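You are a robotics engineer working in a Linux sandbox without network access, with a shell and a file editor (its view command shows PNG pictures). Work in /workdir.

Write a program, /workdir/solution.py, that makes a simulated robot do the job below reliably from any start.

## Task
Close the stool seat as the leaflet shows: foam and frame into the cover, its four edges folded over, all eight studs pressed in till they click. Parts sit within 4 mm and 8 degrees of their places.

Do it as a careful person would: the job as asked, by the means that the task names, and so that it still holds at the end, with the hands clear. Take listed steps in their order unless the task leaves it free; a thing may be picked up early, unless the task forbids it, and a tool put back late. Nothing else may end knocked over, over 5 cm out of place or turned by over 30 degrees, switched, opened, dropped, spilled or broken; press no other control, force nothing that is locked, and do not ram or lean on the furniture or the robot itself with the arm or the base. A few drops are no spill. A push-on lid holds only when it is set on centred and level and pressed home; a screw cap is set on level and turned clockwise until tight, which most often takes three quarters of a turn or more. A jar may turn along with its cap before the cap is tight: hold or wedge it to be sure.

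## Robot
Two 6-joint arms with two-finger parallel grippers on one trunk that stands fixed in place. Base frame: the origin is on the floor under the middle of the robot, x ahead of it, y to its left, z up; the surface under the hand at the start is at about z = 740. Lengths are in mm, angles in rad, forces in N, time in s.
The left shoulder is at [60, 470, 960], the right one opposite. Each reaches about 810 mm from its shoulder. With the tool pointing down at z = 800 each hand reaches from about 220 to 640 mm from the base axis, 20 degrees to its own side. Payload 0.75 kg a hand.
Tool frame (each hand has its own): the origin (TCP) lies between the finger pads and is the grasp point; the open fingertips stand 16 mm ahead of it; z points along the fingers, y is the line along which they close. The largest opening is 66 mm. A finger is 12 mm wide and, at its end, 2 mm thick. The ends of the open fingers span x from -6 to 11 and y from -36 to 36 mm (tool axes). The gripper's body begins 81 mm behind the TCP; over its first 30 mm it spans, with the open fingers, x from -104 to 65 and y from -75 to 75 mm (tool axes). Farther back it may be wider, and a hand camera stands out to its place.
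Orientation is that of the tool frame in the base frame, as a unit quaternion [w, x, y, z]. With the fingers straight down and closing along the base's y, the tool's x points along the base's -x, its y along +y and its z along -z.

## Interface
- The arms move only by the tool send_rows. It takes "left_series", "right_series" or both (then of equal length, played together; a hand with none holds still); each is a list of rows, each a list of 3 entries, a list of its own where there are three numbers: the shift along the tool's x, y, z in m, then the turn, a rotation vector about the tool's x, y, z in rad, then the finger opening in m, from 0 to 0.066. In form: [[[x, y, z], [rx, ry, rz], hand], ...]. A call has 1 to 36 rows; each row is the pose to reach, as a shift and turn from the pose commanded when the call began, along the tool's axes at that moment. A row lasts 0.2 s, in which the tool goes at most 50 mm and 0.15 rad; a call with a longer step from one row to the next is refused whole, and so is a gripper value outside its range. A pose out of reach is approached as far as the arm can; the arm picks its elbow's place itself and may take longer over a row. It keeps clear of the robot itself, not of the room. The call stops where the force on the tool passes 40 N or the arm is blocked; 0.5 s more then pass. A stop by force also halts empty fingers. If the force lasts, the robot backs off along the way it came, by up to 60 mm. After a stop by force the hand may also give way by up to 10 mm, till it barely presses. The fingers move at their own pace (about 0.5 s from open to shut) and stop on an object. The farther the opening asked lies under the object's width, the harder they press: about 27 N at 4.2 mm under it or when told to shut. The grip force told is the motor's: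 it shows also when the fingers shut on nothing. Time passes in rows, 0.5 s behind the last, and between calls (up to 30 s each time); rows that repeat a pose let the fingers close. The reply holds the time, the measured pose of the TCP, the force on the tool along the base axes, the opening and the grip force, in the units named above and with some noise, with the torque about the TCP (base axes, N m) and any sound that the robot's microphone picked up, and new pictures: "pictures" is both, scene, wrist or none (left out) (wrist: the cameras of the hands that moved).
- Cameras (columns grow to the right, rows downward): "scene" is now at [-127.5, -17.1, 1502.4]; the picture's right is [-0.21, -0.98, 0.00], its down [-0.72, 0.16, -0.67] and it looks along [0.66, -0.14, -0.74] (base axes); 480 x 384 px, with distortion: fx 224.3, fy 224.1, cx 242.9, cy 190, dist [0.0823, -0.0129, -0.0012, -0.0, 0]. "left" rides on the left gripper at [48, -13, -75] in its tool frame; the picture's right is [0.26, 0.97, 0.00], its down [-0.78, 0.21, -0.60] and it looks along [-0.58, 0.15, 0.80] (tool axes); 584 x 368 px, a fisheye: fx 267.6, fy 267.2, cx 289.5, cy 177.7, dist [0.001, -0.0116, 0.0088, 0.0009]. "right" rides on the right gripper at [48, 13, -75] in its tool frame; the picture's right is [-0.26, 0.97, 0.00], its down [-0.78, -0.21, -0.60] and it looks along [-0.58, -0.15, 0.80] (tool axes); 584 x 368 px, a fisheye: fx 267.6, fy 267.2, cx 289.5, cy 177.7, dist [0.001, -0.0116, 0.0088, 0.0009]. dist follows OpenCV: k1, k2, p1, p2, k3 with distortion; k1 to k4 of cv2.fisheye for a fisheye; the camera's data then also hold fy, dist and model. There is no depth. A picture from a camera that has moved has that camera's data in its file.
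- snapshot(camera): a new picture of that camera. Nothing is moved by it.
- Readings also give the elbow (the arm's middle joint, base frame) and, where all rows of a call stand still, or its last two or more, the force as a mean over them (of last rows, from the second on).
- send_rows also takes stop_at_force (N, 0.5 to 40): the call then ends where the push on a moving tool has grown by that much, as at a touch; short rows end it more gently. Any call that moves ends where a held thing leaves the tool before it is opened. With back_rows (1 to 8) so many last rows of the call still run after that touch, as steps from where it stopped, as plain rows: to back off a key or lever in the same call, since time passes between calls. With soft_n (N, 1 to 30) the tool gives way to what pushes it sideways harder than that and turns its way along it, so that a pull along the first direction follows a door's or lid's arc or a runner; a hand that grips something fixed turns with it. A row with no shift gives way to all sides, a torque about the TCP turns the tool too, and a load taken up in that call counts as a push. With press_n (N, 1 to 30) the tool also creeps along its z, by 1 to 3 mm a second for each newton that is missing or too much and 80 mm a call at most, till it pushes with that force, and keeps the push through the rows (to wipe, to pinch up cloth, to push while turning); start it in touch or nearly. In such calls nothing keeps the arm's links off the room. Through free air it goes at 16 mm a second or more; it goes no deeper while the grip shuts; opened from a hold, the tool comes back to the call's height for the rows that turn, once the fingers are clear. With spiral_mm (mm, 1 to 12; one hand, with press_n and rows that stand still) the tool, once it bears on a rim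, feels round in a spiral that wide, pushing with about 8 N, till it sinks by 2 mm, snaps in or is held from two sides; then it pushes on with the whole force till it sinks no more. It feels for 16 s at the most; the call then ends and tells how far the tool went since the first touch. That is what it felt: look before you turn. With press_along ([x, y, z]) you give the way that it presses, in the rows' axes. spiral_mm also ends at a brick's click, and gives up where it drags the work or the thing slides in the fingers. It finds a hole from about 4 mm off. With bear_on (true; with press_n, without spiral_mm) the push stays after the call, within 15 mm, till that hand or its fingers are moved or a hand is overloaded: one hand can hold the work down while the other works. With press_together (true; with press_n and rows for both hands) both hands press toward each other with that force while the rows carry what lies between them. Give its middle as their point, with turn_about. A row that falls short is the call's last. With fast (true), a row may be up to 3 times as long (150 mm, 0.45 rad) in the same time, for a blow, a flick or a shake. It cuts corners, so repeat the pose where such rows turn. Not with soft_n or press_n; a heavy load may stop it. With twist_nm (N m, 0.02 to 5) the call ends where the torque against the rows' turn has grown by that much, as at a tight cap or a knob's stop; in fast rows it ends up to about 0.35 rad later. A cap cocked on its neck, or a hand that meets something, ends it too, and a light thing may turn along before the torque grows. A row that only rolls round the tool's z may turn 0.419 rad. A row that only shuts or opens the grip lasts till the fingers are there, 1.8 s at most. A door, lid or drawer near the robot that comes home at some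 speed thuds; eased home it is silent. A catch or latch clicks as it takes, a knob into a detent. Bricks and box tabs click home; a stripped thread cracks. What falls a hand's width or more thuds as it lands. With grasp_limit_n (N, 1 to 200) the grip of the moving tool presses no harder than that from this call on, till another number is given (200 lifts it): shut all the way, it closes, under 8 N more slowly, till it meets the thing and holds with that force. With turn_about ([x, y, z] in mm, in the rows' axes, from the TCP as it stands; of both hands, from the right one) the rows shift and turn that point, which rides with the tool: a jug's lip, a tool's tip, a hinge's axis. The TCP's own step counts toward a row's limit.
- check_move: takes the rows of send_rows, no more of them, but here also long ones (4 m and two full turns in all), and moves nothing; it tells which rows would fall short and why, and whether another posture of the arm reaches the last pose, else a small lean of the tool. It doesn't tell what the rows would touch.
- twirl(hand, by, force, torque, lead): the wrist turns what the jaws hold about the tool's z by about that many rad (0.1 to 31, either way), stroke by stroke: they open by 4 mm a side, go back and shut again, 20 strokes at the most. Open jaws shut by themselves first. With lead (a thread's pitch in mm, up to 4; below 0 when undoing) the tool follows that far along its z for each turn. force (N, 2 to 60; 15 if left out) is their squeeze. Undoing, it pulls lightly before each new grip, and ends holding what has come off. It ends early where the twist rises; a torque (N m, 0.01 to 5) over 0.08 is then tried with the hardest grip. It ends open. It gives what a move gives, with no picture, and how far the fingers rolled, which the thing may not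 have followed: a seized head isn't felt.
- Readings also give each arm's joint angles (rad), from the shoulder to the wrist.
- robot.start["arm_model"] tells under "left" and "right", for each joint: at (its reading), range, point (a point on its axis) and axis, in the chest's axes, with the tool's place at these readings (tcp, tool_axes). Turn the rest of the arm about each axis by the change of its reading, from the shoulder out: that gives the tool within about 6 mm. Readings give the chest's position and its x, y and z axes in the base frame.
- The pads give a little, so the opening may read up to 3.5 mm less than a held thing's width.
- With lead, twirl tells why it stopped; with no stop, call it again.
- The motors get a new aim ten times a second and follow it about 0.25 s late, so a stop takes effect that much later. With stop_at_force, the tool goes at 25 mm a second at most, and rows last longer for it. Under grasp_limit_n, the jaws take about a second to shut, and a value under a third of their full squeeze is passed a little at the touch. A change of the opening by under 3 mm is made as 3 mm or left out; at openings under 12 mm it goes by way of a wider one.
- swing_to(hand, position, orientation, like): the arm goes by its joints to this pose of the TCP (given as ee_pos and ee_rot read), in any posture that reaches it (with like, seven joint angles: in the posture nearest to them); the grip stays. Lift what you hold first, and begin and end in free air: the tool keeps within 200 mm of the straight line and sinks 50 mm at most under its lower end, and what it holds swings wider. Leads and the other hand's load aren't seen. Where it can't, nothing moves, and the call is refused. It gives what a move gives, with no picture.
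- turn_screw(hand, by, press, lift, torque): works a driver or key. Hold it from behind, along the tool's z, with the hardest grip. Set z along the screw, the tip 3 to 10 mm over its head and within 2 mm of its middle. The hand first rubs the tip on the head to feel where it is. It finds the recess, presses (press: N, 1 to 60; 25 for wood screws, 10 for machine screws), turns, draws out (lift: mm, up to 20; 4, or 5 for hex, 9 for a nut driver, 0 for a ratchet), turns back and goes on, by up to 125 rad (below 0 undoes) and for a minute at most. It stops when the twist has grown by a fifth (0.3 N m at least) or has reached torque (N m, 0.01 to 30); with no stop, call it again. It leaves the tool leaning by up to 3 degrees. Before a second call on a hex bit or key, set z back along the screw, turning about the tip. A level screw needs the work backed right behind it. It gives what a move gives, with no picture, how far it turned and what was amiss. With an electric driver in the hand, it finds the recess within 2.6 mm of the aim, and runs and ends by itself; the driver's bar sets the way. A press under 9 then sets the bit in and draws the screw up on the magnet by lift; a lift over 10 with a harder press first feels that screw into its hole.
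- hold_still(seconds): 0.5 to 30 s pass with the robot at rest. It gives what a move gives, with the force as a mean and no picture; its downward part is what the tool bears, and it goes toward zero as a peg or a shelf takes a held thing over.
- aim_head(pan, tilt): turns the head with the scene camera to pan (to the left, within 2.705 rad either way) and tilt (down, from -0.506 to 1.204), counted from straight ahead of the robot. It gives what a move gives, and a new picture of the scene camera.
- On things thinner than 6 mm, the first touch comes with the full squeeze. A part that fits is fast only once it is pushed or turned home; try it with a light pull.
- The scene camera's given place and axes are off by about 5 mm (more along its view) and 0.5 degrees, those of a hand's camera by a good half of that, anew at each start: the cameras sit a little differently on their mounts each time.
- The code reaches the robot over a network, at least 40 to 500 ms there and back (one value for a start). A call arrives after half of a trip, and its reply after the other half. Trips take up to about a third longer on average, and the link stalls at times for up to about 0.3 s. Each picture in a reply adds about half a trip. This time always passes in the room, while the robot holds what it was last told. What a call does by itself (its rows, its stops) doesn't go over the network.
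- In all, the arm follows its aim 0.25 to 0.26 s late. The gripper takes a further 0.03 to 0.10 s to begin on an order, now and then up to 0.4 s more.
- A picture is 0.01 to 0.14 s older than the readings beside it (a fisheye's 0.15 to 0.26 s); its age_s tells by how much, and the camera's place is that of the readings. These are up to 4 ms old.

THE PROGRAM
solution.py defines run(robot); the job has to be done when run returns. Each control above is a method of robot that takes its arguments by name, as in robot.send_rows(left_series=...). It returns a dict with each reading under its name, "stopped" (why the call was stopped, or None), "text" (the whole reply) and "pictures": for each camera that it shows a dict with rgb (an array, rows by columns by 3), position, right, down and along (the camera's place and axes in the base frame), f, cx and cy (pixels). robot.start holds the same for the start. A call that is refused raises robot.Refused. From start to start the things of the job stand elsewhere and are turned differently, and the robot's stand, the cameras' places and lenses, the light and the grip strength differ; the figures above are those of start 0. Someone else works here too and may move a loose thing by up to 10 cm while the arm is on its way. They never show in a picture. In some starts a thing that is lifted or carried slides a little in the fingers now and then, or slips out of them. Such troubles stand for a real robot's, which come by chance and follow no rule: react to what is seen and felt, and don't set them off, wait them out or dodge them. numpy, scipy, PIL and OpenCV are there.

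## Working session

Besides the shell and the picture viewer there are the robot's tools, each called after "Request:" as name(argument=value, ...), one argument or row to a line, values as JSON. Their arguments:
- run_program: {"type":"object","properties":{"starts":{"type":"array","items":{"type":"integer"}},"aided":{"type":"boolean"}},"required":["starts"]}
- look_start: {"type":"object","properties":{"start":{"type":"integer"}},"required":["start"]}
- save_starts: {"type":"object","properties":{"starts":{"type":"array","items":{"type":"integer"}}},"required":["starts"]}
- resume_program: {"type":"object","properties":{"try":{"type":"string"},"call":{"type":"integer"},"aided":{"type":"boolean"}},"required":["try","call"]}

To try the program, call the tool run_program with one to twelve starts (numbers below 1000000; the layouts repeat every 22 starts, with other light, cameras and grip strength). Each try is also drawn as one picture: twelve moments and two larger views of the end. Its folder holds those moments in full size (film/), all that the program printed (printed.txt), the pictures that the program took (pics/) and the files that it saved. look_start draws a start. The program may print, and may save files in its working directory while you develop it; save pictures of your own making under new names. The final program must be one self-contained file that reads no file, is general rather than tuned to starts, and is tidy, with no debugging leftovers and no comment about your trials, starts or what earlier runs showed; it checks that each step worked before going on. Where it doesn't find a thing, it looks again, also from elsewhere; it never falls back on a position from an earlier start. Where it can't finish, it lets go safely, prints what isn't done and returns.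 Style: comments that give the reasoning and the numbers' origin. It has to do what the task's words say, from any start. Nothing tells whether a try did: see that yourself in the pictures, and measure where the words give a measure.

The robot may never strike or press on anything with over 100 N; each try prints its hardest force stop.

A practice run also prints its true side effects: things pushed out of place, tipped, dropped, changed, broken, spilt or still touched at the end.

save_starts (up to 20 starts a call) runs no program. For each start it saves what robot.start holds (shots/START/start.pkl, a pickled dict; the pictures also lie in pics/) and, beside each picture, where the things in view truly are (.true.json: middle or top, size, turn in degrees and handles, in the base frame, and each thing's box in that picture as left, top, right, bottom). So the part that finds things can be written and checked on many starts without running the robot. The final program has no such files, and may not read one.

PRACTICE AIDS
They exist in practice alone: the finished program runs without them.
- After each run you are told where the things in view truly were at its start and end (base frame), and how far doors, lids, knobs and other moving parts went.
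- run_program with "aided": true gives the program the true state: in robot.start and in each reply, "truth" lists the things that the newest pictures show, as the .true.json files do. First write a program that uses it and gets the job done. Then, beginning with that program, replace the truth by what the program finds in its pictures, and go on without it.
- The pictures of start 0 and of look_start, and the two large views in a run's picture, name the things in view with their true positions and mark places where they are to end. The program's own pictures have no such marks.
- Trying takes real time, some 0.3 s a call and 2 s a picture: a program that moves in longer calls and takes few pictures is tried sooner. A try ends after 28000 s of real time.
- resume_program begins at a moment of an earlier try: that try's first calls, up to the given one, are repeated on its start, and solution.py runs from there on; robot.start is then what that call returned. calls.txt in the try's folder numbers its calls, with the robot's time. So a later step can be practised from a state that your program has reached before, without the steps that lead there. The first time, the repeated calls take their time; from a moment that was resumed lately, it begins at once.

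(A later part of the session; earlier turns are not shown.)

```bash
cd /workdir && cat src/40_room.py src/90_job.py
```

```text
# ---------------------------------------------------------------- keeping clear

# The joints' ranges, from robot.start["arm_model"].
JOINT_LOW = np.array([-3.05, -1.815, 0.035, -3.05, 0.0, -3.05])
JOINT_HIGH = np.array([3.05, 1.222, 3.107, 3.05, 2.2, 3.05])
# Kept in hand at the joints' ends: the readings' error, a straight elbow, a straight wrist.
JOINT_SPARE_LOW = np.array([0.1, 0.1, 0.42, 0.1, 0.2, 0.1])
JOINT_SPARE_HIGH = np.array([0.1, 0.04, 0.2, 0.1, 0.08, 0.1])
JOINT_REACH = np.array([600, 600, 450, 200, 200, 100])      # mm that the hand moves for a rad


def within_range(q):
    return (q is not None and (q > JOINT_LOW + JOINT_SPARE_LOW).all()
            and (q < JOINT_HIGH - JOINT_SPARE_HIGH).all())


def awkward(q):
    """Near a straight elbow or wrist, small moves of the hand need large ones of the joints."""
    return 4 * max(1.1 - q[2], 0) ** 2 + 8 * max(0.8 - q[4], 0) ** 2 + 0.1 * (q[3] ** 2 + q[5] ** 2)


def hand_balls(hand, gap):
    """The gripper as balls (x, y, z, radius) in tool axes; the first 20 are the fingers.

    They fill the fingers' hulls, and the sizes that are given for the body and the camera."""
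    finger = np.array([(0, 1.2, 14.5, 1.6), (6.2, 1.2, 14.5, 1.6), (-2, 3.5, 7, 3), (7, 3.5, 7, 3),
                       (-5, 6.5, -4, 5), (7.5, 6.5, -4, 5), (-8, 10.5, -20, 7.5), (8, 10.5, -20, 7.5),
                       (-12, 16, -40, 12), (10, 16, -40, 12)]) + [0, gap / 2, 0, 0]
    roots = np.array([(x, gap / 2 + 22, -62, 18) for x in (-8, 8)])
    rail = [(x, y, -94, 18) for x in (-14, 14) for y in (-60, -30, 0, 30, 60)]
    body = [(51, 13 * SIDE[hand], -85, 19), (-80, 0, -112, 31), (-45, 0, -112, 31),
            (0, 0, -130, 37), (0, 0, -165, 37), (0, 0, -HAND, 42)]
    mirror = [1, -1, 1, 1]
    return np.vstack([finger, finger * mirror, roots, roots * mirror, rail, body])


def moved_balls(balls, pose):
    return np.c_[pose(balls[:, :3]), balls[:, 3]]


def arm_balls(hand, q, tool_balls):
    elbow, wrist, p, R, _ = links(hand, q)
    forearm = wrist + np.outer(np.linspace(0.17, 1, 6), elbow - wrist)
    return np.vstack([moved_balls(tool_balls, Pose(R, p)), np.c_[forearm, np.full(6, 45)]])


def slab_balls(size):
    """Balls that fill a part of a half length, half width and height."""
    x, y, r = size[0], size[1], size[2] / 2
    return grid(np.linspace(r - x, x - r, 9), np.linspace(r - y, y - r, 8), [r], [r])


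def box(pose, low, high):
    """A box (middle, half sizes, axes) between two corners in the axes of a pose."""
    low, high = np.array(low, float), np.array(high, float)
    return pose((low + high) / 2), (high - low) / 2, pose.R


class Obstacles:
    """Boxes and balls that block a move or a view."""

    def __init__(self, boxes, balls):
        self.middles, self.halves, self.axes = (np.array(part) for part in zip(*boxes))
        self.balls = np.vstack([np.zeros((1, 4))] + balls)

    def local(self, points):
        return (points[None] - self.middles[:, None]) @ self.axes

    def gaps(self, balls):
        """From each of these balls to the nearest obstacle; negative where they overlap."""
        beyond = np.abs(self.local(balls[:, :3])) - self.halves[:, None]
        to_boxes = np.linalg.norm(np.maximum(beyond, 0), axis=2) + np.minimum(beyond.max(2), 0)
        to_balls = cdist(balls[:, :3], self.balls[:, :3]) - self.balls[:, 3]
        return np.minimum(to_boxes.min(0), to_balls.min(1)) - balls[:, 3]

    def hide(self, eye, points):
        """Which of the points an eye cannot see."""
        start = self.local(eye[None])
        way = self.local(points) - start + 1e-9
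        low, high = ((s * self.halves[:, None] - start) / way for s in (-1, 1))
        enter, leave = np.minimum(low, high).max(2), np.maximum(low, high).min(2)
        hidden = (np.maximum(enter, 0) < np.minimum(leave, 1)).any(0)
        ways, to_balls = points - eye, self.balls[:, :3] - eye
        along = np.clip(ways @ to_balls.T / (ways**2).sum(1)[:, None], 0, 1)
        apart = np.linalg.norm(along[..., None] * ways[:, None] - to_balls, axis=2)
        return hidden | (apart < self.balls[:, 3]).any(1)


FLOOR = level(0, 0, 0)
TABLE_TOP = box(FLOOR, (-500, -1500, -300), (1500, 1500, 0))
# The robot's own base plate, the post of its head and the feet of its arms, as its cameras show them.
PLATE = 183.0
TRUNK = [box(FLOOR, (-400, -640, 0), (PLATE, 640, 97)), box(FLOOR, (-260, -70, 0), (-60, 70, 560))]
TRUNK += [box(level(60, -470 * s, 0), (-110, -85, 0), (75, 85, 270)) for s in (1, -1)]


# ---------------------------------------------------------------- the job

class Job(Studder):
    """The leaflet's steps in their order, and what is done when one goes wrong."""

    @property
    def troubles(self):
        """A ValueError comes from a fit or a choice that has nothing to work with."""
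        return Trouble, self.robot.Refused, ValueError

    def attempt(self, what, step, *arguments, tries=4):
        """Does a step; after a trouble it gets clear, looks round and tries again."""
        for left in reversed(range(tries)):
            try:
                return step(*arguments)
            except self.troubles as trouble:
                print("%s: %s" % (what, trouble))
                if not left:
                    raise Trouble(what) from trouble
                self.recover()

    def get_clear(self):
        """Lets go of all but a load, and takes both hands up and aside."""
        for arm in sorted(self.arms.values(), key=lambda arm: arm.width):
            for step in (self.draw_back, self.park):
                try:
                    step(arm)
                except self.troubles as trouble:
                    print("getting clear: %s" % trouble)

    def draw_back(self, arm):
        if not arm.holds and arm.gap == 0 and arm.width > 8:
            arm.grip(min(arm.width + 16, 66))
        if arm.pose.p[2] < TABLE + 130:
            arm.go(arm.pose + 60 * UP, pace=8, free=False)
        arm.resync()

    def give_up(self):
        """Sets down what the hands hold, takes them clear, and tells what is not done."""
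        self.get_clear()
        for arm in self.arms.values():
            try:
                if arm.holds:
                    (self.lay_down if arm.holds == "stud" else self.set_aside)(arm)
            except self.troubles as trouble:
                print("setting the %s down: %s" % (arm.holds, trouble))
        self.get_clear()
        lacks = ["putting the %s in" % name for name in SEATS if name not in self.inside]
        lacks += [text % count for text, count in (("folding %d of the edges", 4 - len(self.folded)),
                                                   ("setting %d of the studs", len(HOLES) - len(self.filled)),
                                                   ("pressing %d of the studs home", len(HOLES) - self.fastened()))
                  if count > 0]
        print("Not done: %s." % ", ".join(lacks or ["parking the hands"]))

    def recover(self):
        self.get_clear()
        try:
            self.locate(*(name for name in PARTS if name in self.things and name not in self.handled))
        except self.troubles as trouble:
            print("looking round: %s" % trouble)

    def set_studs(self):
        """A stud takes one round, and one more each time it has to be laid down for a better grip."""
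        for _ in range(6 * len(HOLES)):
            if len(self.filled) == len(HOLES):
                self.studs = []
                return
            self.attempt("setting a stud", self.set_stud, tries=12)
        raise Trouble("setting all studs")

    def press_studs(self):
        """One that has not snapped is pressed again at once, or its neighbours would lever out.

        Which one has popped out cannot be heard, so after a pop all are pressed in turn."""
        presses = [0] * len(HOLES)
        while self.fastened() < len(HOLES) or 0 in presses:
            k = min(range(len(HOLES)), key=lambda k: presses[k] + 0.5 if k in self.clicked else presses[k] // 2)
            if presses[k] > 7:
                raise Trouble("pressing all studs home")
            presses[k] += 1
            self.attempt("pressing a stud", self.press_home, k)

    def press_home(self, k):
        self.set_studs()        # one may have been found missing
        self.draw_cover(NEAR)
        self.press_stud(k)

    def run(self):
        self.attempt("looking round", self.survey)
        for name in "foam", "frame":
            self.attempt("putting the %s in" % name, self.put_in, name, tries=6)
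        for k in 1, 3, 0, 2:        # the long edges first, as on the leaflet
            self.attempt("folding an edge", self.fold, k)
        self.set_studs()
        self.press_studs()
        self.attempt("parking the hands", self.park)


def run(robot):
    job = Job(robot)
    try:
        job.run()
    except Trouble as trouble:
        print("Giving up at %s." % trouble)
        job.give_up()
```

```bash
cd /workdir && cat src/10_geometry.py src/50_arm.py
```

```text
"""Closes a stool seat: foam and frame into the cover, four edges over, eight studs in.

The arms are soft and their readings are off by degrees, so the program first
calibrates each arm and camera against the parts on the table, and then fits the
parts' outlines to a hand camera's picture before every grip and every placing.
A step is checked by sight, by the fingers' gap or by a stud's snap. One that has
not worked raises Trouble, and is tried again after a new look round.

Lengths are in mm, angles in rad and forces in N; poses are in the base frame.
Grips, views and routes are chosen by costs on one scale: 1 is a slight drawback,
10 a last resort, and what is out of reach or would collide is infinite.
"""
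import itertools

import cv2
import numpy as np
from scipy.ndimage import gaussian_filter1d
from scipy.spatial.distance import cdist
from scipy.spatial.transform import Rotation

DEG = np.pi / 180
TABLE = 740.0       # the height of the table's top, as the task gives it
UP = np.array([0.0, 0.0, 1.0])


class Trouble(Exception):
    """A step did not work; the message says what is wrong."""


# ---------------------------------------------------------------- geometry

def rot_y(a):
    c, s = np.cos(a), np.sin(a)
    return np.array([[c, 0, s], [0, 1, 0], [-s, 0, c]])


def rot_z(a):
    c, s = np.cos(a), np.sin(a)
    return np.array([[c, -s, 0], [s, c, 0], [0, 0, 1]])


def rot(vector):
    return cv2.Rodrigues(np.asarray(vector, float))[0]


def rot_vector(R):
    return Rotation.from_matrix(R).as_rotvec()


def unit(v):
    return v / (np.linalg.norm(v, axis=-1, keepdims=True) + 1e-12)


def wrap(a, period=2 * np.pi):
    return (a + period / 2) % period - period / 2


def heading(a):
    return np.array([np.cos(a), np.sin(a), 0.0])


def bearing(v):
    return np.arctan2(v[1], v[0])


def off_ray(points, eye, target):
    way = unit(target - eye)
    return np.linalg.norm(points - eye - np.maximum((points - eye) @ way, 0)[..., None] * way, axis=-1)


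def grid(*axes):
    return np.stack(np.meshgrid(*axes, indexing="ij"), -1).reshape(-1, len(axes))


def tool_axes(azimuth, lean=0.0):
    """Tool closing level and across the azimuth, its tips leant that way.

    With a positive lean the hand camera is on the low side of the hand."""
    return rot_z(azimuth) @ rot_y(np.pi - lean)


class Pose:
    """Axes R and origin p. pose(points) and pose * other carry into the outer frame."""

    def __init__(self, R=np.eye(3), p=(0, 0, 0)):
        self.R, self.p = R, np.array(p, float)

    def __call__(self, points):
        return np.asarray(points, float) @ self.R.T + self.p

    def __mul__(self, other):
        return Pose(self.R @ other.R, self(other.p))

    def __invert__(self):
        return Pose(self.R.T, -self.p @ self.R)

    def __add__(self, shift):
        return Pose(self.R, self.p + shift)

    def back(self, distance):
        return self + -distance * self.R[:, 2]

    def toward(self, other, share):
        turn = rot(rot_vector(other.R @ self.R.T) * share)
        return Pose(turn @ self.R, self.p + (other.p - self.p) * share)

    def apart(self, other, lever):
        """The distance to another pose; a turn counts as the shift at a lever's end."""
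        return np.linalg.norm(np.r_[other.p - self.p, lever * rot_vector(other.R @ self.R.T)])

    @property
    def yaw(self):
        return bearing(self.R[:, 0])

    @property
    def tilt(self):
        return np.arccos(np.clip(self.R[2, 2], -1, 1))


def level(x, y, yaw, z=TABLE):
    return Pose(rot_z(yaw), (x, y, z))


def pinned(R, point, place):
    """The pose with axes R that has a point of its own at a place."""
    return Pose(R, place - R @ point)


# The arm, as robot.start["arm_model"] and the readings give it: base yaw,
# shoulder, elbow and a roll-pitch-roll wrist. The left arm's yaw and rolls
# count the other way round.
SIDE = {"right": 1, "left": -1}
UPPER_ARM, UPPER_BEND = np.hypot(300, 59.55), np.arctan2(59.55, 300)
FOREARM, HAND = 300.0, 199.7


def shoulder(hand):
    return np.array([60.0, -470.0 * SIDE[hand], 960.0])


def links(hand, q):
    """Elbow, wrist, TCP, tool axes and the six joint axes."""
    s = SIDE[hand]
    base = rot_z(s * q[0])
    elbow = shoulder(hand) + base @ rot_y(q[1] + UPPER_BEND)[:, 2] * UPPER_ARM
    forearm = base @ rot_y(q[1] + q[2])
    wrist = elbow + forearm[:, 2] * FOREARM
    rolled = forearm @ rot_z(s * q[3])
    R = rolled @ rot_y(q[4]) @ rot_z(s * q[5])
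    axes = np.array([s * UP, base[:, 1], base[:, 1], s * forearm[:, 2],
                     rolled[:, 1], s * R[:, 2]])
    return elbow, wrist, wrist + R[:, 2] * HAND, R, axes


def forward(hand, q):
    p, R = links(hand, q)[2:4]
    return Pose(R, p)


def jacobian(hand, q):
    """Shift of the TCP (mm) and turn (rad) for each joint, 6 x 6."""
    elbow, wrist, p, _, axes = links(hand, q)
    pivots = np.array([shoulder(hand)] * 2 + [elbow] + [wrist] * 3)
    return np.vstack([np.cross(axes, p - pivots).T, axes.T])


def inverse(hand, tool):
    """Joint angles with the elbow up and the wrist bent down, or None."""
    s = SIDE[hand]
    w = tool.p - tool.R[:, 2] * HAND - shoulder(hand)
    d = np.linalg.norm(w)
    if not 100 < d < UPPER_ARM + FOREARM - 0.5:
        return None
    yaw, slope = np.arctan2(w[1], w[0]), np.arccos(w[2] / d)
    upper = slope - np.arccos((UPPER_ARM**2 + d * d - FOREARM**2) / (2 * UPPER_ARM * d))
    fore = slope + np.arccos((FOREARM**2 + d * d - UPPER_ARM**2) / (2 * FOREARM * d))
    M = (rot_z(yaw) @ rot_y(fore)).T @ tool.R
    return np.array([s * yaw, upper - UPPER_BEND, fore - upper + UPPER_BEND,
                     s * np.arctan2(M[1, 2], M[0, 2]), np.arccos(np.clip(M[2, 2], -1, 1)),
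                     s * np.arctan2(M[2, 1], -M[2, 0])])


def read_joints(reply, hand):
    """The joint readings (0.09 degree steps), refined by the finer TCP reading."""
    q = np.delete(np.array(reply[hand + "_joint angles"], float), 2)
    J = jacobian(hand, q)[:3]
    miss = np.array(reply[hand + "_ee_pos"]) - forward(hand, q).p
    return q + J.T @ np.linalg.solve(J @ J.T + 1e4 * np.eye(3), miss)


def sample(image, uv, how=cv2.INTER_LINEAR):
    """The grey image at pixel positions uv (..., 2); 0 outside it."""
    count = uv.size // 2
    rows = np.zeros((count // 256 + 1, 256, 2), np.float32)     # remap takes no long lists
    rows.reshape(-1, 2)[:count] = uv.reshape(-1, 2)
    return cv2.remap(image, rows, None, how).ravel()[:count].reshape(uv.shape[:-1])


class Picture:
    """A picture with its lens and its camera's pose."""

    def __init__(self, name, data):
        self.name = name
        self.rgb = np.asarray(data["rgb"], np.float32)
        # Brightness plus tint (the table's purple, the webbing's green): the grey studs
        # are dark in this, while their shadows keep the colour of what they fall on.
        red, green, blue = np.moveaxis(cv2.GaussianBlur(self.rgb, (0, 0), 0.7), 2, 0)
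        tint = np.minimum(np.abs((red + blue) / 2 - green) / (green + 30), 0.15)
        self.vivid = 0.5 * (self.rgb.max(2) + np.ptp(self.rgb, axis=2)) + 650 * tint
        self.fisheye = data["model"] == "fisheye"
        self.f = np.array([data["f"], data["fy"]])
        self.c = np.array([data["cx"], data["cy"]])
        self.k = np.array(data["dist"], float)
        u, _, v = np.linalg.svd(np.array([data["right"], data["down"], data["along"]]).T)
        self.camera = self.told = Pose(u @ v, data["position"])
        self.q = self.gap = None                            # of the hand that took it
        self.free = np.ones(self.rgb.shape[:2], np.uint8)   # 0 where the robot hides the room

    def pixels(self, X):
        """Pixels of points given in the camera's axes."""
        k = self.k
        if self.fisheye:
            r = np.hypot(X[..., 0], X[..., 1]) + 1e-9
            t = np.minimum(np.arctan2(r, X[..., 2]), 1.5)
            scale = t * np.polyval([k[3], k[2], k[1], k[0], 1], t * t) / r
            return X[..., :2] * scale[..., None] * self.f + self.c
        xy = X[..., :2] / np.maximum(X[..., 2:], 1.0)
        x, y = xy[..., 0], xy[..., 1]
        r2 = np.minimum(x * x + y * y, 4.0)
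        m = 1 + r2 * (k[0] + r2 * (k[1] + r2 * k[4]))
        return np.stack([x * m + 2 * k[2] * x * y + k[3] * (r2 + 2 * x * x),
                         y * m + k[2] * (r2 + 2 * y * y) + 2 * k[3] * x * y], -1) * self.f + self.c

    def project(self, X):
        return self.pixels((~self.camera)(X))

    def scale(self, X):
        """Pixels for a millimetre at these points."""
        return self.f[0] / np.linalg.norm(X - self.camera.p, axis=-1)

    def shows(self, X):
        return sample(self.free, self.project(X), cv2.INTER_NEAREST) > 0


# ---------------------------------------------------------------- moving an arm

# N m per rad, from the force read against how far a command lay beyond the table.
STIFFNESS = np.array([220.0, 220.0, 220.0, 60.0, 60.0, 60.0])


def friction_lag(hand, q, way):
    """By how much each joint rests off its command after moving that way (+1, -1).

    Measured in free air. The shoulder's friction grows with the lever of the hand's weight."""
    _, wrist, _, R, _ = links(hand, q)
    lever = np.hypot(*(wrist + 90 * R[:, 2] - shoulder(hand))[:2]) / 1000
    falling = np.array([0.17, 0.2 + 4.7 * lever, 0.65, 0.2, 0.4, 0.2])
    rising = np.array([-0.17, 0.25, -0.05, -0.2, -0.1, -0.2])
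    return (rising + falling + way * (rising - falling)) / 2 * DEG


class Arm:
    """Moves one arm in true coordinates, making up for its errors and its friction."""

    def __init__(self, robot, hand, chart):
        self.robot, self.hand, self.map = robot, hand, chart
        self.gap = 66.0
        self.holds = None                       # the name of its load
        self.gripped = self.held = None         # the load's pose in tool axes, at first and now
        self.attempts = 0                       # how often it has tried to put this load in its place
        self.snaps = self.pops = 0              # studs heard to go in, and to come out again
        self.take(robot.start)
        self.aim = self.read.copy()             # the joints as last commanded
        self.way = np.zeros(6)                  # how each joint last moved
        self.sag = np.zeros(6)                  # lag beyond the friction's, as under a load

    def take(self, reply):
        self.reply = reply
        self.read = read_joints(reply, self.hand)
        self.width = reply[self.hand + "_finger_gap"]
        self.force = np.array(reply[self.hand + "_force"], float)
        heard = str(reply.get("heard"))
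        self.snaps += heard.count("snap")
        self.pops += heard.count("pop")

    @property
    def q(self):
        return self.map.true_joints(self.hand, self.read)

    @property
    def pose(self):
        return forward(self.hand, self.q)

    def balls(self, loaded=True):
        """The hand and its load, in tool axes."""
        balls = hand_balls(self.hand, max(self.gap, self.width))
        if self.holds and loaded:
            load = STUD_BALLS if self.holds == "stud" else slab_balls(SIZES[self.holds])
            balls = np.vstack([balls, moved_balls(load, self.held)])
        return balls

    def joints(self, tool):
        q = inverse(self.hand, tool)
        if q is None:
            raise Trouble("a place is out of the %s arm's reach" % self.hand)
        return q

    def send(self, aims, **options):
        """Plays commanded joint angles as rows."""
        steps = []
        for a, b in zip([self.aim] + aims, aims):       # a row may go 50 mm and 0.15 rad
            size = forward(self.hand, a).apart(forward(self.hand, b), 333) / 45
            steps += list(np.linspace(a, b, int(size) + 2)[1:])
        for first in range(0, len(steps), 36):
            part, origin = steps[first:first + 36], ~forward(self.hand, self.aim)
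            rows = [[(step.p / 1000).tolist(), rot_vector(step.R).tolist(), self.gap / 1000]
                    for step in (origin * forward(self.hand, a) for a in part)]
            self.take(self.robot.send_rows(**{self.hand + "_series": rows}, **options))
            self.aim = self.read.copy() if self.reply["stopped"] else part[-1].copy()
            if self.holds and self.width < 8:           # all that is carried is over 14 mm wide
                lost, self.holds = self.holds, None
                raise Trouble("the %s has slipped out of the fingers" % lost)
            if self.reply["stopped"]:
                raise Trouble("the %s arm was stopped: %s" % (self.hand, self.reply["stopped"]))

    def resync(self):
        """Rows count from the last command, which is known for sure only after a swing."""
        tool = forward(self.hand, self.aim)
        x, y, z, w = Rotation.from_matrix(tool.R).as_quat()
        self.take(self.robot.swing_to(hand=self.hand, position=tool.p.tolist(), orientation=[w, x, y, z],
                                      like=np.insert(self.aim, 2, 0).tolist()))
        self.sag[:] = 0

    def grip(self, gap):
        """Sets the fingers, letting go of any load, and tells where they stop."""
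        self.holds = None
        if gap != self.gap:
            self.gap = float(gap)
            self.send([self.aim] * 3)
        return self.width

    def carry(self, name, pose):
        self.holds, self.attempts = name, 0
        self.gripped = self.held = ~self.pose * pose

    def follow(self, path, pace=28.0, free=True):
        """Leads the joints along a path of true angles, at `pace` mm a row.

        A joint stays put while its command lies within its friction band, so each
        command stands at that end of the band towards which the joint is to move.
        What lag is left in free air is made up for in the next move."""
        goals = np.array([self.read] + [self.map.read_joints(self.hand, q) for q in path])
        moves = np.array([jacobian(self.hand, (a + b) / 2) @ (b - a) for a, b in zip(goals, goals[1:])])
        lengths = np.maximum(np.linalg.norm(moves[:, :3], axis=1), 330 * np.linalg.norm(moves[:, 3:], axis=1))
        along = np.r_[0, np.cumsum(lengths + 1e-6)]
        count = int(along[-1] / pace) + 1
        speeds = np.r_[0.35, 0.7, np.ones(count - 1), 0.7, 0.35] if along[-1] > 12 else np.ones(count)
        before, aim, aims = self.read, self.aim, []
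        for s in np.cumsum(speeds) / speeds.sum() * along[-1]:
            goal = np.array([np.interp(s, along, g) for g in goals.T])
            moving = np.abs(goal - before) > 0.03 * DEG
            self.way = np.where(moving, np.sign(goal - before), self.way)
            before = np.where(moving, goal, before)
            aim = np.where(moving, goal - friction_lag(self.hand, goal, self.way) - self.sag, aim)
            aims.append(aim)
        moved = np.abs(aim - self.aim) > 1e-9
        self.send(aims + [aim] * int(along[-1] < 60))      # a row more lets it come to rest
        if free:
            lag = self.read - self.aim - friction_lag(self.hand, self.read, self.way)
            self.sag += moved * (0.3 if along[-1] > 100 else 0.7) * (lag - self.sag)

    def go(self, *tools, pace=15.0, free=True):
        """Moves the tool in straight lines from pose to pose."""
        path = []
        for a, b in zip((self.pose,) + tools, tools):
            path += [self.joints(a.toward(b, s)) for s in np.linspace(0, 1, int(a.apart(b, 170) / 10) + 2)[1:]]
        self.follow(path, pace, free)

    def settle(self, tool, within=1.2, point=TIP, degrees=2.0):
        """Corrects in free air until a point of the tool is that near its place, and its axes too."""
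        for _ in range(2):
            if np.linalg.norm(rot_vector(tool.R @ self.pose.R.T)) > degrees * DEG:
                self.follow([self.joints(tool)], 6)
        for _ in range(8):
            miss = tool(point) - self.pose(point)
            if np.linalg.norm(miss) < within:
                break
            self.creep(point, self.pose(point) + miss * min(0.8, 4 / np.linalg.norm(miss)))

    def reach(self, tool, pace=12.0, **options):
        self.go(tool, pace=pace)
        self.settle(tool, **options)

    def creep(self, point, place):
        """A small step of a point of the tool, by the three big joints alone.

        The wrist's joints answer small steps with jumps of half a degree. A joint that
        turns back crosses only so much of its friction band as cannot make it overshoot."""
        now, J = self.pose, jacobian(self.hand, self.q)
        J = J[:3] + np.cross(J[3:].T, now.R @ point).T
        step = np.r_[np.linalg.solve(J[:, :3], place - now(point)), 0, 0, 0]
        step *= np.abs(step) > 0.03 * DEG
        before, self.way = self.way, np.where(step != 0, np.sign(step), self.way)
        band = friction_lag(self.hand, self.read, before) - friction_lag(self.hand, self.read, self.way)
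        self.send(list(np.linspace(self.aim, self.aim + step + band * [0.5, 0.9, 0.5, 0, 0, 0], 3)[1:]))

    def heave(self, height):
        """Raises a load by the shoulder alone, about 1 N a step.

        The elbow of a stretched arm would only wind up against its friction."""
        goal = self.pose.p[2] + height
        for _ in range(12):
            if self.pose.p[2] < goal:
                way = jacobian(self.hand, self.q)[:3, 1]
                self.creep(np.zeros(3), self.pose.p + 2.5 * way / way[2])

    def nudge(self, shift):
        """Shifts the command itself, which in contact changes the push."""
        self.send(list(np.linspace(self.aim, self.joints(forward(self.hand, self.aim) + shift), 3)[1:]))

    def drive(self, tool, pace):
        """Goes to a pose against a load, adding to the command what the joints give."""
        way = unit(tool.p - self.pose.p)
        self.go(tool, pace=pace, free=False)
        for _ in range(5):
            short = (tool(TIP) - self.pose(TIP)) @ way
            if short < 1.5 or self.force @ way < -30:
                break
            self.nudge(min(short + 1, 8) * way)

    def push(self, force):
        """Adds a force (N) at the fingertips, by winding each joint up as far as that takes."""
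        J = jacobian(self.hand, self.q)
        step = (J[:3].T + np.cross(J[3:].T, self.pose.R @ TIP)) @ force / 1000 / STIFFNESS
        self.send([self.aim + step / 2, self.aim + step])

    def look(self, margin=4):
        """A picture from the hand at rest, with the fingers masked."""
        self.send([self.aim] * 2, pictures="wrist")
        pic = Picture(self.hand, self.reply["pictures"][self.hand])
        pic.q, pic.gap = self.read, self.width
        return self.mask(self.map.correct(pic), margin)

    def mask(self, pic, margin):
        pic.free = np.zeros_like(pic.free)
        cv2.circle(pic.free, tuple(int(c) for c in pic.c), 272, 1, -1)      # the fisheye's disc
        for hull in finger_hulls(pic.gap):
            edges = np.concatenate([np.linspace(a, b, 5) for a, b in itertools.combinations(hull, 2)])
            uv = pic.pixels((~self.map.seat(self.hand))(edges))
            cv2.fillConvexPoly(pic.free, cv2.convexHull(np.round(uv).astype(np.int32)), 0)
        pic.free = cv2.erode(pic.free, cv2.getStructuringElement(cv2.MORPH_ELLIPSE, (2 * margin + 1,) * 2))
        return pic
```

```bash
cd /workdir && cat src/60_cell.py
```

```text
# ---------------------------------------------------------------- the workplace

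VIEW = unit(np.array([-0.33, 0.0, 0.94]))       # the middle of the view past the open fingers
# Where the things can be: the middle and the reach of the field, and the turns (degrees).
BETWEEN = level(420, 0, 0), (190, 640), range(0, 180, 5)        # the base plate and the leaflet
FIELDS = {"cover": BETWEEN, "foam": BETWEEN, "frame": BETWEEN,
          "leaflet": (level(690, 0, 0), (190, 320), range(-25, 25, 5)),
          "block left": (level(600, 300, 0), (180, 220), range(0, 180, 6)),
          "block right": (level(600, -380, 0), (180, 220), range(0, 180, 6))}
PARTS = ("cover", "foam", "frame")


def kind(name):
    return name.split()[0]


def grey_for(pic, name):
    return pic.rgb @ np.float32(COLOURS.get(kind(name), (1, 0, 0)))


def convincing(pic, fit, share, count):
    """Whether that share of an outline's points in view lie on edges, and that many.

    Where the picture is burnt out no edge can show, as between the cover and a part on it."""
    burnt = sample(cv2.erode(pic.rgb[..., 0], np.ones((5, 5))), pic.pixels(fit.points)) > 240
    return fit.count > share * (fit.good | fit.seen & ~burnt).sum() and fit.count > count


class Stud:
    """A loose stud, or a dark spot that may be one."""

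    def __init__(self, pose, sure, pin=0):
        self.pose, self.sure = pose, sure
        self.pin = pin          # how many edge points of its pin have been seen from near

    @property
    def aboard(self):
        """Whether it lies on the seat."""
        return self.pose.p[2] > TABLE + RIM - 2

    def among(self, studs):
        """Those that are the same as this one: two heads are at least 17 mm apart."""
        return [stud for stud in studs if np.linalg.norm(stud.pose.p - self.pose.p) < 15]


class Cell:
    """The robot and what it knows of the things around it."""

    def __init__(self, robot):
        self.robot = robot
        self.map = Map(robot.start)
        self.arms = {hand: Arm(robot, hand, self.map) for hand in SIDE}
        self.things = {}                # each thing's pose, as last seen
        self.handled = set()            # the parts that have been lifted, and so may have fallen
        self.inside = []                # the parts that are in the cover
        self.frame_seat = Pose(p=SEATS["frame"] * UP)       # the frame's pose in the cover's axes
        self.folded = set()             # the cover's edges that are
        self.studs = []                 # those that are loose
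        self.sought = []                # the places at which a hand has gone for one in vain
        self.tried = []                 # the tool poses with which it was to be taken
        self.filled = set()             # the holes that have a stud
        self.clicked = set()            # and those whose stud has snapped in
        self.settings = [0] * 8         # how often a stud has been brought to each hole
        self.foldings = [0] * 4         # how often each edge has been led over
        self.wall = -612.0              # its y; the nearest it can be, until it is seen
        self.random = np.random.default_rng(0)

    def other(self, arm):
        return self.arms["left" if arm.hand == "right" else "right"]

    # ------------------------------------------------------------ what is in the way

    def holder(self, name):
        return next((arm for arm in self.arms.values() if arm.holds == name), None)

    def pose(self, name):
        arm = self.holder(name)
        return arm.pose * arm.held if arm else self.things[name]

    def socket(self, k):
        """The pose of a stud that is in hole k."""
        return self.things["cover"] * Pose(p=HOLES[k] + SUNK * UP)

    def boxes(self, name):
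        """A thing as boxes; the cover is its bottom, its four sides and the edges that are still open."""
        pose = self.pose(name)
        if name == "leaflet":       # the board, and the stand behind it
            return [box(pose * Pose(rot_y(30 * DEG)), (-3, -211, 0), (8, 211, 303)),
                    box(pose, (100, -211, 0), (200, 211, 170))]
        if name != "cover":
            x, y, z = SIZES[kind(name)]
            return [box(pose, (-x, -y, 0), (x, y, z))]
        framed = "frame" in self.inside
        found = [box(pose, (-HINGE[0], -HINGE[1], 0), (*HINGE, SEATS["frame"] + 2 if self.inside else 4))]
        for k in range(4):
            side, out, half = pose * quarter(k), HINGE[k % 2], HINGE[1 - k % 2]
            top = SEAT_TOP if k in self.folded else FRAME_TOP if framed else RIM
            found.append(box(side, (WINDOW[k % 2] if framed else out - 3, -half, 0), (out, half, top)))
            if k not in self.folded:
                found.append(box(side * Pose(rot_y(OPEN), (out, 0, RIM)), (-42, 6 - half, 12), (0, half - 6, 18)))
        return found

    def obstacles(self, arm=None, without=()):
        """All that an arm has to keep clear of, the other arm included."""
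        boxes = [box(FLOOR, (-500, -2000, 0), (2000, self.wall, 1500))]
        boxes += [TABLE_TOP] * ("table" not in without) + TRUNK * ("trunk" not in without)
        boxes += [b for name in self.things if name not in without and not (arm and arm.holds == name)
                  for b in self.boxes(name)]
        balls = [arm_balls(a.hand, a.q, a.balls(loaded=False)) for a in self.arms.values()
                 if a is not arm and a not in without]
        if "studs" not in without:
            balls += [moved_balls(STUD_BALLS, stud.pose) for stud in self.studs if stud not in without]
            balls += [np.r_[self.socket(k).p, 10.5] for k in self.filled]
        return Obstacles(boxes, balls)

    def floor(self, points, margin=0):
        """The height of what a stud would rest on at these places, with the blocks grown by a margin."""
        z = np.full(len(points), TABLE)
        for name, pose in self.things.items():
            apart = np.abs((~pose)(points)[:, :2])
            if kind(name) == "block":
                z[(apart - margin < SIZES["block"][:2]).all(1)] += SIZES["block"][2]
            elif name == "cover":
                z[(apart < HINGE).all(1)] = TABLE + SEAT_TOP
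                z[(apart < WINDOW).all(1)] = TABLE + SEATS["frame"] + 2
        return z

    # ------------------------------------------------------------ going places

    def cost(self, arm, tools, balls, obstacles, margin=8.0, finger_margin=None):
        """How awkward and tight some tool poses are for an arm; infinite where one won't do."""
        path = []
        for tool in tools:
            path.append(inverse(arm.hand, tool))
            if not within_range(path[-1]):
                return np.inf
        spare = np.inf
        for q in path:
            gaps = obstacles.gaps(arm_balls(arm.hand, q, balls)) - margin
            gaps[:20] += 0 if finger_margin is None else margin - finger_margin
            spare = min(spare, gaps.min())
            if spare < 0:
                return np.inf
        return max(map(awkward, path)) + 2 / (1 + spare)

    def travel(self, arm, tool, without=()):
        """Goes to a pose by the shortest of some routes that keep clear."""
        obstacles, balls = self.obstacles(arm, without), arm.balls()

        def clearance(q):
            return obstacles.gaps(arm_balls(arm.hand, q, balls)).min()

        def clear(a, b):
            """20 mm are kept for lag and corner cutting, less only near a tight end."""
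            for q in np.linspace(a, b, int(np.abs((b - a) * JOINT_REACH).sum() / 18) + 2)[::-1]:
                away = [np.abs((q - end) * JOINT_REACH).sum() for end in (start, goal)]
                if clearance(q) < min(20, *(c - 1 + 0.1 * d for c, d in zip(at_ends, away))):
                    return False
            return True

        start, goal = arm.q, arm.joints(tool)
        at_ends = clearance(start), clearance(goal)
        for route in self.routes(arm.hand, start, goal):
            if all(clear(a, b) for a, b in zip(route, route[1:])):
                return arm.follow([q for a, b in zip(route, route[1:]) for q in np.linspace(a, b, 9)[1:]], 32)
        raise Trouble("no clear way for the %s arm" % arm.hand)

    def routes(self, hand, start, goal):
        """The direct way, ways with the ends lifted or drawn back, then ways round at random."""
        def off(q, up, back):
            tool = forward(hand, q)
            return inverse(hand, tool + (up * UP - back * heading(bearing(tool.p - shoulder(hand)))))

        yield [start, goal]
        shifts = [(0, 0), (50, 0), (60, 60), (130, 30), (130, 130), (220, 100)]
        pairs = sorted(itertools.product(shifts, shifts), key=np.sum)[1:]
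        lifted = [[start, off(start, *a), off(goal, *b), goal] for a, b in pairs]
        lifted = [route for route in lifted if all(q is not None for q in route)]
        yield from lifted
        for _ in range(300 if lifted else 0):
            route = lifted[self.random.integers(len(lifted))]
            via = (route[1] + route[2]) / 2 + self.random.normal([0, -0.3, 0, 0, 0, 0], 0.35)
            if within_range(via):
                yield route[:2] + [via] + route[2:]

    def park(self, *arms):
        """In front of its shoulder and high, an arm hides little from the head's camera."""
        for arm in arms or self.arms.values():
            tool = Pose(tool_axes(0), [330, -440 * SIDE[arm.hand], 1010])
            if arm.pose.apart(tool, 100) > 50:
                self.travel(arm, tool)

    def make_way(self, arm, tool):
        """Parks the other arm if it is near the middle, or near where this one is going."""
        other = self.other(arm)
        if other.pose.p[1] * SIDE[other.hand] > -150 or np.linalg.norm(other.pose.p - tool.p) < 450:
            self.park(other)

    def views(self, arm, target, distances, count, leans=(-30, 40), margin=30):
        """Random tool poses, in reach and in the clear, from which the camera looks at a point."""
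        obstacles, balls, seat = self.obstacles(arm), arm.balls(), self.map.seat(arm.hand)
        for _ in range(count):
            turn, lean, tip, distance = self.random.uniform(*zip((-100, 100), leans, (-25, 25), distances))
            R = tool_axes(bearing(target - shoulder(arm.hand)) + turn * DEG, lean * DEG) @ rot(tip * DEG * OUT)
            tool = pinned(R, seat.p + distance * VIEW, target)
            if self.cost(arm, [tool], balls, obstacles, margin) < np.inf:
                yield tool

    def in_view(self, arm, tool, points, obstacles):
        """Which points the hand's camera would show clear of the fingers and of obstacles."""
        camera = tool * self.map.seat(arm.hand)
        X = unit((~camera)(points))
        # The picture spans 60 degrees aside and 35 upward; the fingers begin 8 above its middle.
        shown = (X[:, 2] > 0.6) & (X[:, 1] > -0.55) & ((X[:, 1] < -0.14) | (np.abs(X[:, 0] + 0.05) < 0.22))
        shown[shown] = ~obstacles.hide(camera.p, points[shown])
        return shown

    # ------------------------------------------------------------ seeing the parts

    def outline(self, name, frame_seat=None):
        holder = self.holder(name)
        if name == "foam" and holder:   # all of it shrinks with the 28 mm bridge that the fingers squeeze
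            return Outline(squashed(FOAM.points, None, 1 - (holder.width - 1) / 28), *FOAM.vectors[1:], FOAM.part)
        if name != "cover":
            return OUTLINES[kind(name)]
        parts = [edge_outline(k, k in self.folded) for k in range(4)]
        if "frame" in self.inside:      # its holes lie under the edges, so only its window counts
            parts.append(joined([rectangle(WINDOW, 20, -1, 8)], INSIDE).moved(frame_seat or self.frame_seat))
        whole = joined(parts)
        return whole.only((cdist(whole.points, HOLES[sorted(self.filled)] + SEAT_TOP * UP) > 12).all(1))

    def fit(self, pic, name, around, span, turns, degrees=0.7):
        """Searches a picture for a thing around a pose. Gives the best fit, if that is good."""
        outline, grey = self.outline(name), grey_for(pic, name)
        hiding = self.obstacles(self.arms.get(pic.name), (name, "table", "studs"))
        if pic.fisheye:
            cell, tries, reaches, mm, tilt = 4.0, 3, (12, 8, 5, 3, 2, 2), 6 * degrees, degrees
        else:       # from the head, height and tilt cannot be told
            cell, tries, reaches, mm, tilt = 6.0, 6, (4, 3, 2, 2), [6, 6, 0.3], 0.03
        best = None
        for guess in [around] + search(pic, grey, outline, around, span, np.array(turns) * DEG, cell, tries):
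            shown = outline.only(~hiding.hide(pic.camera.p, guess(outline.points + UP)))
            if len(shown.points) < 20:
                continue
            fit = Fit(pic, grey, shown, guess, reaches, mm, [tilt, tilt, 2])
            if best is None or fit.count - fit.surprise > best.count - best.surprise:
                best = fit
            if pic.fisheye and fit.share > 0.85:
                break
        enough = (0.2 if pic.fisheye else 0.3) * len(outline.points)
        return best if best and convincing(pic, best, 0.6, enough) else None

    def enter(self, name, fit):
        """Takes a thing's pose from a fit. The parts look the same when turned half round."""
        half_turn = name == "cover" and fit.pose.yaw < 0
        self.things[name] = fit.pose * quarter(2 * half_turn)

    def aloft(self, name):
        """Whether a part has fallen onto something."""
        return name in self.handled and (self.things[name].tilt > 3 * DEG or self.things[name].p[2] > TABLE + 10)

    def resting(self, name):
        """A thing's last pose; if it lies on the table, made level again."""
        pose = self.things[name]
        return pose if self.aloft(name) else level(*pose.p[:2], pose.yaw)

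    def sight(self, pic, name, span=16):
        """Updates a thing from a picture, if it is within span of where it was."""
        turn = min(span // 15 * 3, 15)
        fit = self.fit(pic, name, self.resting(name), (span, span), range(-turn, turn + 1, 3))
        if fit:
            self.enter(name, fit)
        return fit

    def overview(self):
        return self.map.correct(Picture("scene", self.robot.snapshot(camera="scene")["pictures"]["scene"]))

    def locate(self, *names):
        """Finds things anew: from the head, else with the arms out of its way, else from a hand."""
        pic = self.overview()
        for name in names:
            fit = self.fit(pic, name, *FIELDS[name])
            if not fit:
                self.park()
                pic = self.overview()
                fit = self.fit(pic, name, *FIELDS[name])
            if fit:
                self.enter(name, fit)
            else:
                self.seek(name)
        return pic

    def seek(self, name):
        """Looks along a thing's field from high above, with the hands that are free."""
        field, span, turns = FIELDS[name]
        likely = self.things.get(name, field).p[1] / (2 if name in self.handled else 1)     # on its way to the middle
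        for y in sorted(np.arange(-480, 481, 120), key=lambda y: abs(y - likely)):
            arm, around = self.arms["left" if y > 0 else "right"], field + [0, y - field.p[1], 0]
            arm = self.other(arm) if arm.holds else arm
            self.park(self.other(arm))
            points, hiding = around(grid(*[range(-180, 181, 60)] * 2, [70])), self.obstacles(arm)
            tool = max(self.views(arm, around.p, (380, 480), 300, (-20, 20), 80), default=None,
                       key=lambda tool: self.in_view(arm, tool, points, hiding).sum())
            if tool is None:
                continue
            arm.grip(66)
            self.travel(arm, tool)
            pic = arm.look()
            if name in SEATS:
                fit = self.fit_fallen(pic, name, around, (span[0], 110))
            else:
                fit = self.fit(pic, name, around, (span[0], 110), turns, degrees=3)
            if fit:
                self.enter(name, fit)
                return pic
        raise Trouble("the %s is not to be seen" % name)

    def fit_fallen(self, pic, name, around, span):
        """Searches for a part that may lie aslant, and as high as on the cover's open edges."""
        outline, grey, fits = self.outline(name), grey_for(pic, name), []
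        for height in 0, 30, 60:
            for guess in search(pic, grey, outline, around + height * UP, span, np.arange(0, 180, 5) * DEG, 5.0, 3):
                for x, y in np.vstack([[0, 0], 15 * DEG * RING[::3]]):
                    fits.append(Fit(pic, grey, outline, guess * Pose(rot([x, y, 0])),
                                    (16, 12, 9, 6, 4, 3, 2, 2), 25, [12, 12, 4]))
        fit = max(fits, key=lambda fit: fit.count)
        return fit if convincing(pic, fit, 0.78, 0.35 * len(outline.points)) else None

    def confirm(self, arm, name, within=12.0):
        """Looks at a thing from where the hand is, else from the head.

        A plan that was made for another place is given up."""
        before = self.things[name]
        fit = self.sight(arm.look(), name) or self.sight(self.overview(), name)
        if not fit or self.things[name].apart(before, 150) > within:
            raise Trouble("the %s is not where it was" % name)

    def see_room(self, pic):
        """Finds the blocks, and the wall on the right, where the table's purple ends."""
        for name in ("block left", "block right"):
            fit = self.fit(pic, name, *FIELDS[name])
            if fit and fit.share > 0.85:
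                self.enter(name, fit)
        ys = np.arange(-580, -800, -4.0)
        points = grid(np.arange(250, 850, 10.0), ys, [TABLE])
        tint = sample(np.log((pic.rgb[..., 2] + 5) / (pic.rgb[..., 1] + 5)), pic.project(points))
        fall = -gaussian_filter1d(tint.reshape(-1, len(ys)), 1.5, order=1)
        # The wall shows along the whole table; an arm or a part covers under half of that.
        self.wall = ys[np.median(fall, 0).argmax()] + 6

    # ------------------------------------------------------------ seeing the studs

    def plain(self, pic, points, reach):
        """Whether a stud's head at each point would show whole in a hand picture, and within reach."""
        uv, rim = pic.project(points)[:, None], 11 * pic.scale(points)[:, None, None] * RING
        shown = sample(pic.free, uv + rim, cv2.INTER_NEAREST).all(1) & (pic.f[0] < reach * pic.scale(points))
        shown[shown] = ~self.obstacles(self.arms[pic.name], ("studs",)).hide(pic.camera.p, points[shown])
        return shown

    def table_grid(self, step):
        """The table is 1200 mm long from the wall, and begins at x = 215."""
        return grid(np.arange(215, 850, step), self.wall + np.arange(10, 1200, step), [0.0])

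    def fit_seated(self, pic, k, raised=0.0, within=7):
        """The fit of the stud in hole k, if there is one. A stud that stands on the frame is 11 mm higher."""
        socket = self.socket(k) + raised * UP
        fit = fit_stud(pic, socket, [3, 3, 1.5], [2, 2, 0.01], 6, pin=False)
        off = (~socket)(fit.pose.p)
        return fit if fit.score > 16 and np.linalg.norm(off[:2]) < within and off[2] < 5.5 else None

    def failures(self, stud):
        return sum(np.linalg.norm(place - stud.pose.p) < 15 for place in self.sought)

    def note_studs(self, pic, reach=340):
        """Replaces what is known of the studs and their blocks by what a hand picture shows."""
        for name in self.things:
            if kind(name) == "block" and pic.shows(self.things[name](BLOCK.points)).mean() > 0.3:
                self.sight(pic, name)
        points = self.table_grid(2.0)
        points = points[np.linalg.norm(points[:, :2] - pic.camera.p[:2], axis=1) < reach]
        low, high = (self.floor(points, margin) for margin in (0, 20))
        points = np.vstack([points + np.outer(low + 15, UP), (points + np.outer(high + 15, UP))[high > low]])
        sockets = self.things["cover"](HOLES + SUNK * UP)
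        found = []
        for spot, share in itertools.islice(dark_spots(pic, points[pic.shows(points)]), 25):
            if not self.plain(pic, spot[None], reach)[0]:
                continue
            aside = off_ray(sockets, pic.camera.p, spot)
            k, at_hole = int(aside.argmin()), len(self.folded) == 4 and bool(aside.min() < 18)
            seated = at_hole and self.fit_seated(pic, k)
            if seated:
                self.filled.add(k)
            if at_hole and k in self.filled and not (seated and off_ray(seated.pose.p, pic.camera.p, spot) > 11):
                continue
            floor = TABLE + SEAT_TOP if at_hole else spot[2] - 15
            rests = RESTS + LEANING * at_hole + ON_BLOCK * bool(floor == TABLE + SIZES["block"][2])
            fit, pin = make_out_stud(pic, spot, floor, rests), 0
            for old in self.studs:      # what was seen of its pin before holds, if it fits as well
                if old.pin and np.linalg.norm(old.pose.p - fit.pose.p) < 18:
                    again = max((fit_stud(pic, guess, 4, [3, 3, 0.01], near=BLUR)
                                 for guess in (old.pose, along_ray(pic, old.pose, fit.pose.p))), key=lambda f: f.score)
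                    if again.score > fit.score - 3:
                        fit, pin = again, old.pin
            if fit.score > (12 if pin else 22):
                pin = max(pin, (fit.good & (fit.part == 1)).sum() * (pic.scale(spot) > 1))
                found.append((fit.score, Stud(fit.pose, True, pin)))
            elif share > 0.7 and not at_hole:
                found.append((0, Stud(Pose(p=spot), False)))
        new = []
        for _, stud in sorted(found, key=lambda pair: -pair[0]):
            if all(off_ray(other.pose.p, pic.camera.p, stud.pose.p) > 11 for other in new):
                new.append(stud)
        self.studs = new + [old for old in self.studs
                            if not old.among(new) and not self.plain(pic, old.pose.p[None], reach)[0]]
        return new

    def promise(self, cells):
        """How much a look at each cell of the table promises, by the head's picture.

        There a stud is a dot of 5 px, at least a third darker than the table. What
        the arms and the things hide is uncertain."""
        self.park()
        pic = self.locate("cover")
        points = cells[:, None] + grid(range(-12, 13, 4), range(-12, 13, 4), [4])
        uv, rim = pic.project(points), 21 * pic.scale(points)[..., None, None] * RING
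        light = np.log(cv2.GaussianBlur(pic.vivid, (0, 0), 0.7) + 3)
        dot = (np.sort(sample(light, uv[..., None, :] + rim))[..., 2] - sample(light, uv)).max(1) > 0.25
        hiding = self.obstacles(without=("studs", "table"))
        hidden = np.mean([hiding.hide(pic.camera.p, cells + [x, y, 0]) for x, y in 30 * RING[::2]], axis=0)
        dot &= cells[:, 1] < self.wall + 1165       # the dark gap at the table's end is none
        weights = np.where(hidden > 0, 1, 0.05) + np.where(hidden > 0.5, 4, 30) * dot
        weights *= hiding.gaps(np.c_[cells, np.zeros(len(cells))]) > 0
        known = [stud.pose.p for stud in self.studs if stud.sure] + [self.socket(k).p for k in self.filled]
        if known:
            weights[cdist(cells, known).min(1) < 30] = 0.05
        return weights

    def sweep(self, wanted, views):
        """Looks over the table, each time where most is to be expected, until enough studs are known."""
        points = self.table_grid(26.0)
        points[:, 2] = self.floor(points) + 12
        reach = cdist(points, [shoulder(hand) for hand in SIDE]).min(1)
        weights = self.promise(points) * np.where(points[:, 0] > 400, 1, 0.2) * np.where(reach < 800, 1, 0.05)
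        for place in self.sought[-3:]:
            weights += np.linalg.norm((points - place)[:, :2], axis=1) < 90
        for _ in range(views):
            if sum(stud.sure for stud in self.studs) >= min(wanted, len(HOLES) - len(self.filled)):
                return
            options = []
            for arm in (a for a in self.arms.values() if not a.holds):
                hiding = self.obstacles(arm, ("studs",))
                for target in points[self.random.choice(len(points), 40, p=weights / weights.sum())]:
                    for tool in self.views(arm, target, (200, 270), 6, (-5, 40)):
                        near = np.linalg.norm(points - tool(self.map.seat(arm.hand).p), axis=1) < 290
                        options.append((self.in_view(arm, tool, points, hiding) & near, arm, tool))
            if options:
                shown, arm, tool = max(options, key=lambda option: weights[option[0]].sum())
                arm.grip(66)
                self.make_way(arm, tool)
                self.travel(arm, tool)
                pic = arm.look()
                self.note_studs(pic)
                weights[shown] *= 0.3
                weights[self.plain(pic, points, 300)] *= 0.02

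    # ------------------------------------------------------------ the first look round

    def survey(self):
        """Finds the things from the head, calibrates each arm by them, and looks for the studs."""
        self.robot.aim_head(pan=0.0, tilt=0.85)
        for arm in self.arms.values():
            arm.grip(66)
            self.park(arm)
            arm.resync()
        self.see_room(self.locate(*PARTS, "leaflet"))
        anchors = self.anchor({})
        for arm in self.arms.values():
            for _ in range(3):      # a part that is moved meanwhile spoils the round
                before, count = anchors, len(self.map.sightings)
                self.calibrate(arm, {name: key for name, (key, _) in anchors.items()})
                anchors = self.anchor(anchors, count)
                if all(anchors[name] is before[name] for name in PARTS):
                    break
        self.see_room(self.locate(*PARTS, "leaflet"))
        self.sweep(len(HOLES), 8)

    def anchor(self, anchors, count=None):
        """Gives each part's key in the map, and some of its pixels in the head's picture.

        A part that has moved gets a new key, and the sightings after the first count are dropped."""
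        anchors, pic = dict(anchors), self.locate(*PARTS)
        for name in PARTS:
            fit = self.fit(pic, name, self.resting(name), (6, 6), [0])
            if fit is None:
                raise Trouble("the %s does not show well from the head" % name)
            corners = pic.pixels(fit.relative(100 * np.c_[RING, np.zeros(12)]))
            if name not in anchors or cdist(corners, anchors[name][1]).min(1).max() > 1:
                if count is not None:
                    self.map.forget_since(count)
                anchors[name], count = ((name, len(self.map.values)), corners), None
                self.map.note(pic, fit, anchors[name][0])
        return anchors

    def see_fingers(self, pic):
        """The fingertips in the picture tell how the camera sits on the hand."""
        tool = pic.camera * ~self.map.seat(pic.name)
        fits = [Fit(pic, pic.rgb[..., 0], finger_outline(pic.gap), tool * Pose(p=shift), (14, 10, 6, 4, 2, 2),
                    3, 0.3, free=np.ones_like(pic.free))
                for shift in np.vstack([np.zeros(3), 3.5 * np.eye(3), -3.5 * np.eye(3)])]
        best = max(fits, key=lambda fit: fit.count)
        if best.count > 0.9 * len(best.seen):
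            self.map.note(pic, best)
        return best.count > 0.9 * len(best.seen)

    def calibrate(self, arm, keys, count=8):
        """Looks at the two nearest parts from postures that differ as much as may be."""
        near = sorted(PARTS, key=lambda name: np.linalg.norm(self.things[name].p - shoulder(arm.hand)))[:2]
        # The arm may as yet be 40 mm from where it is read.
        choices = [[arm.joints(tool) for tool in self.views(arm, self.things[name](40 * UP), (220, 330), 300,
                                                             (-30, 25), 60)] for name in near]
        picked = [arm.q]
        for k in range(count):
            picked.append(max(choices[k % 2] or choices[0], key=lambda q: np.linalg.norm(
                (picked - q) * [2, 2, 1.5, 1, 1.3, 0.7], axis=1).min()))
        del picked[0]
        fingers = 0
        for k in range(count):
            self.travel(arm, forward(arm.hand, picked.pop(np.abs(picked - arm.q).max(1).argmin())))
            pic = arm.look()
            fingers += fingers < 2 and self.see_fingers(pic)
            for name in near:
                arm.mask(pic, 5 if fingers else 20)
                if pic.shows(self.things[name](self.outline(name).points)).mean() > 0.45:
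                    span, turn = (60, 12) if k < 3 else (24, 6)
                    around = level(*self.map.values[keys[name]])
                    fit = self.fit(pic, name, around, (span, span), range(-turn, turn + 1, 3), 3)
                    if fit and fit.count > 0.3 * len(fit.seen):
                        self.map.note(pic, fit, keys[name])
                        self.things[name] = level(*self.map.values[keys[name]])
        self.park(arm)
```

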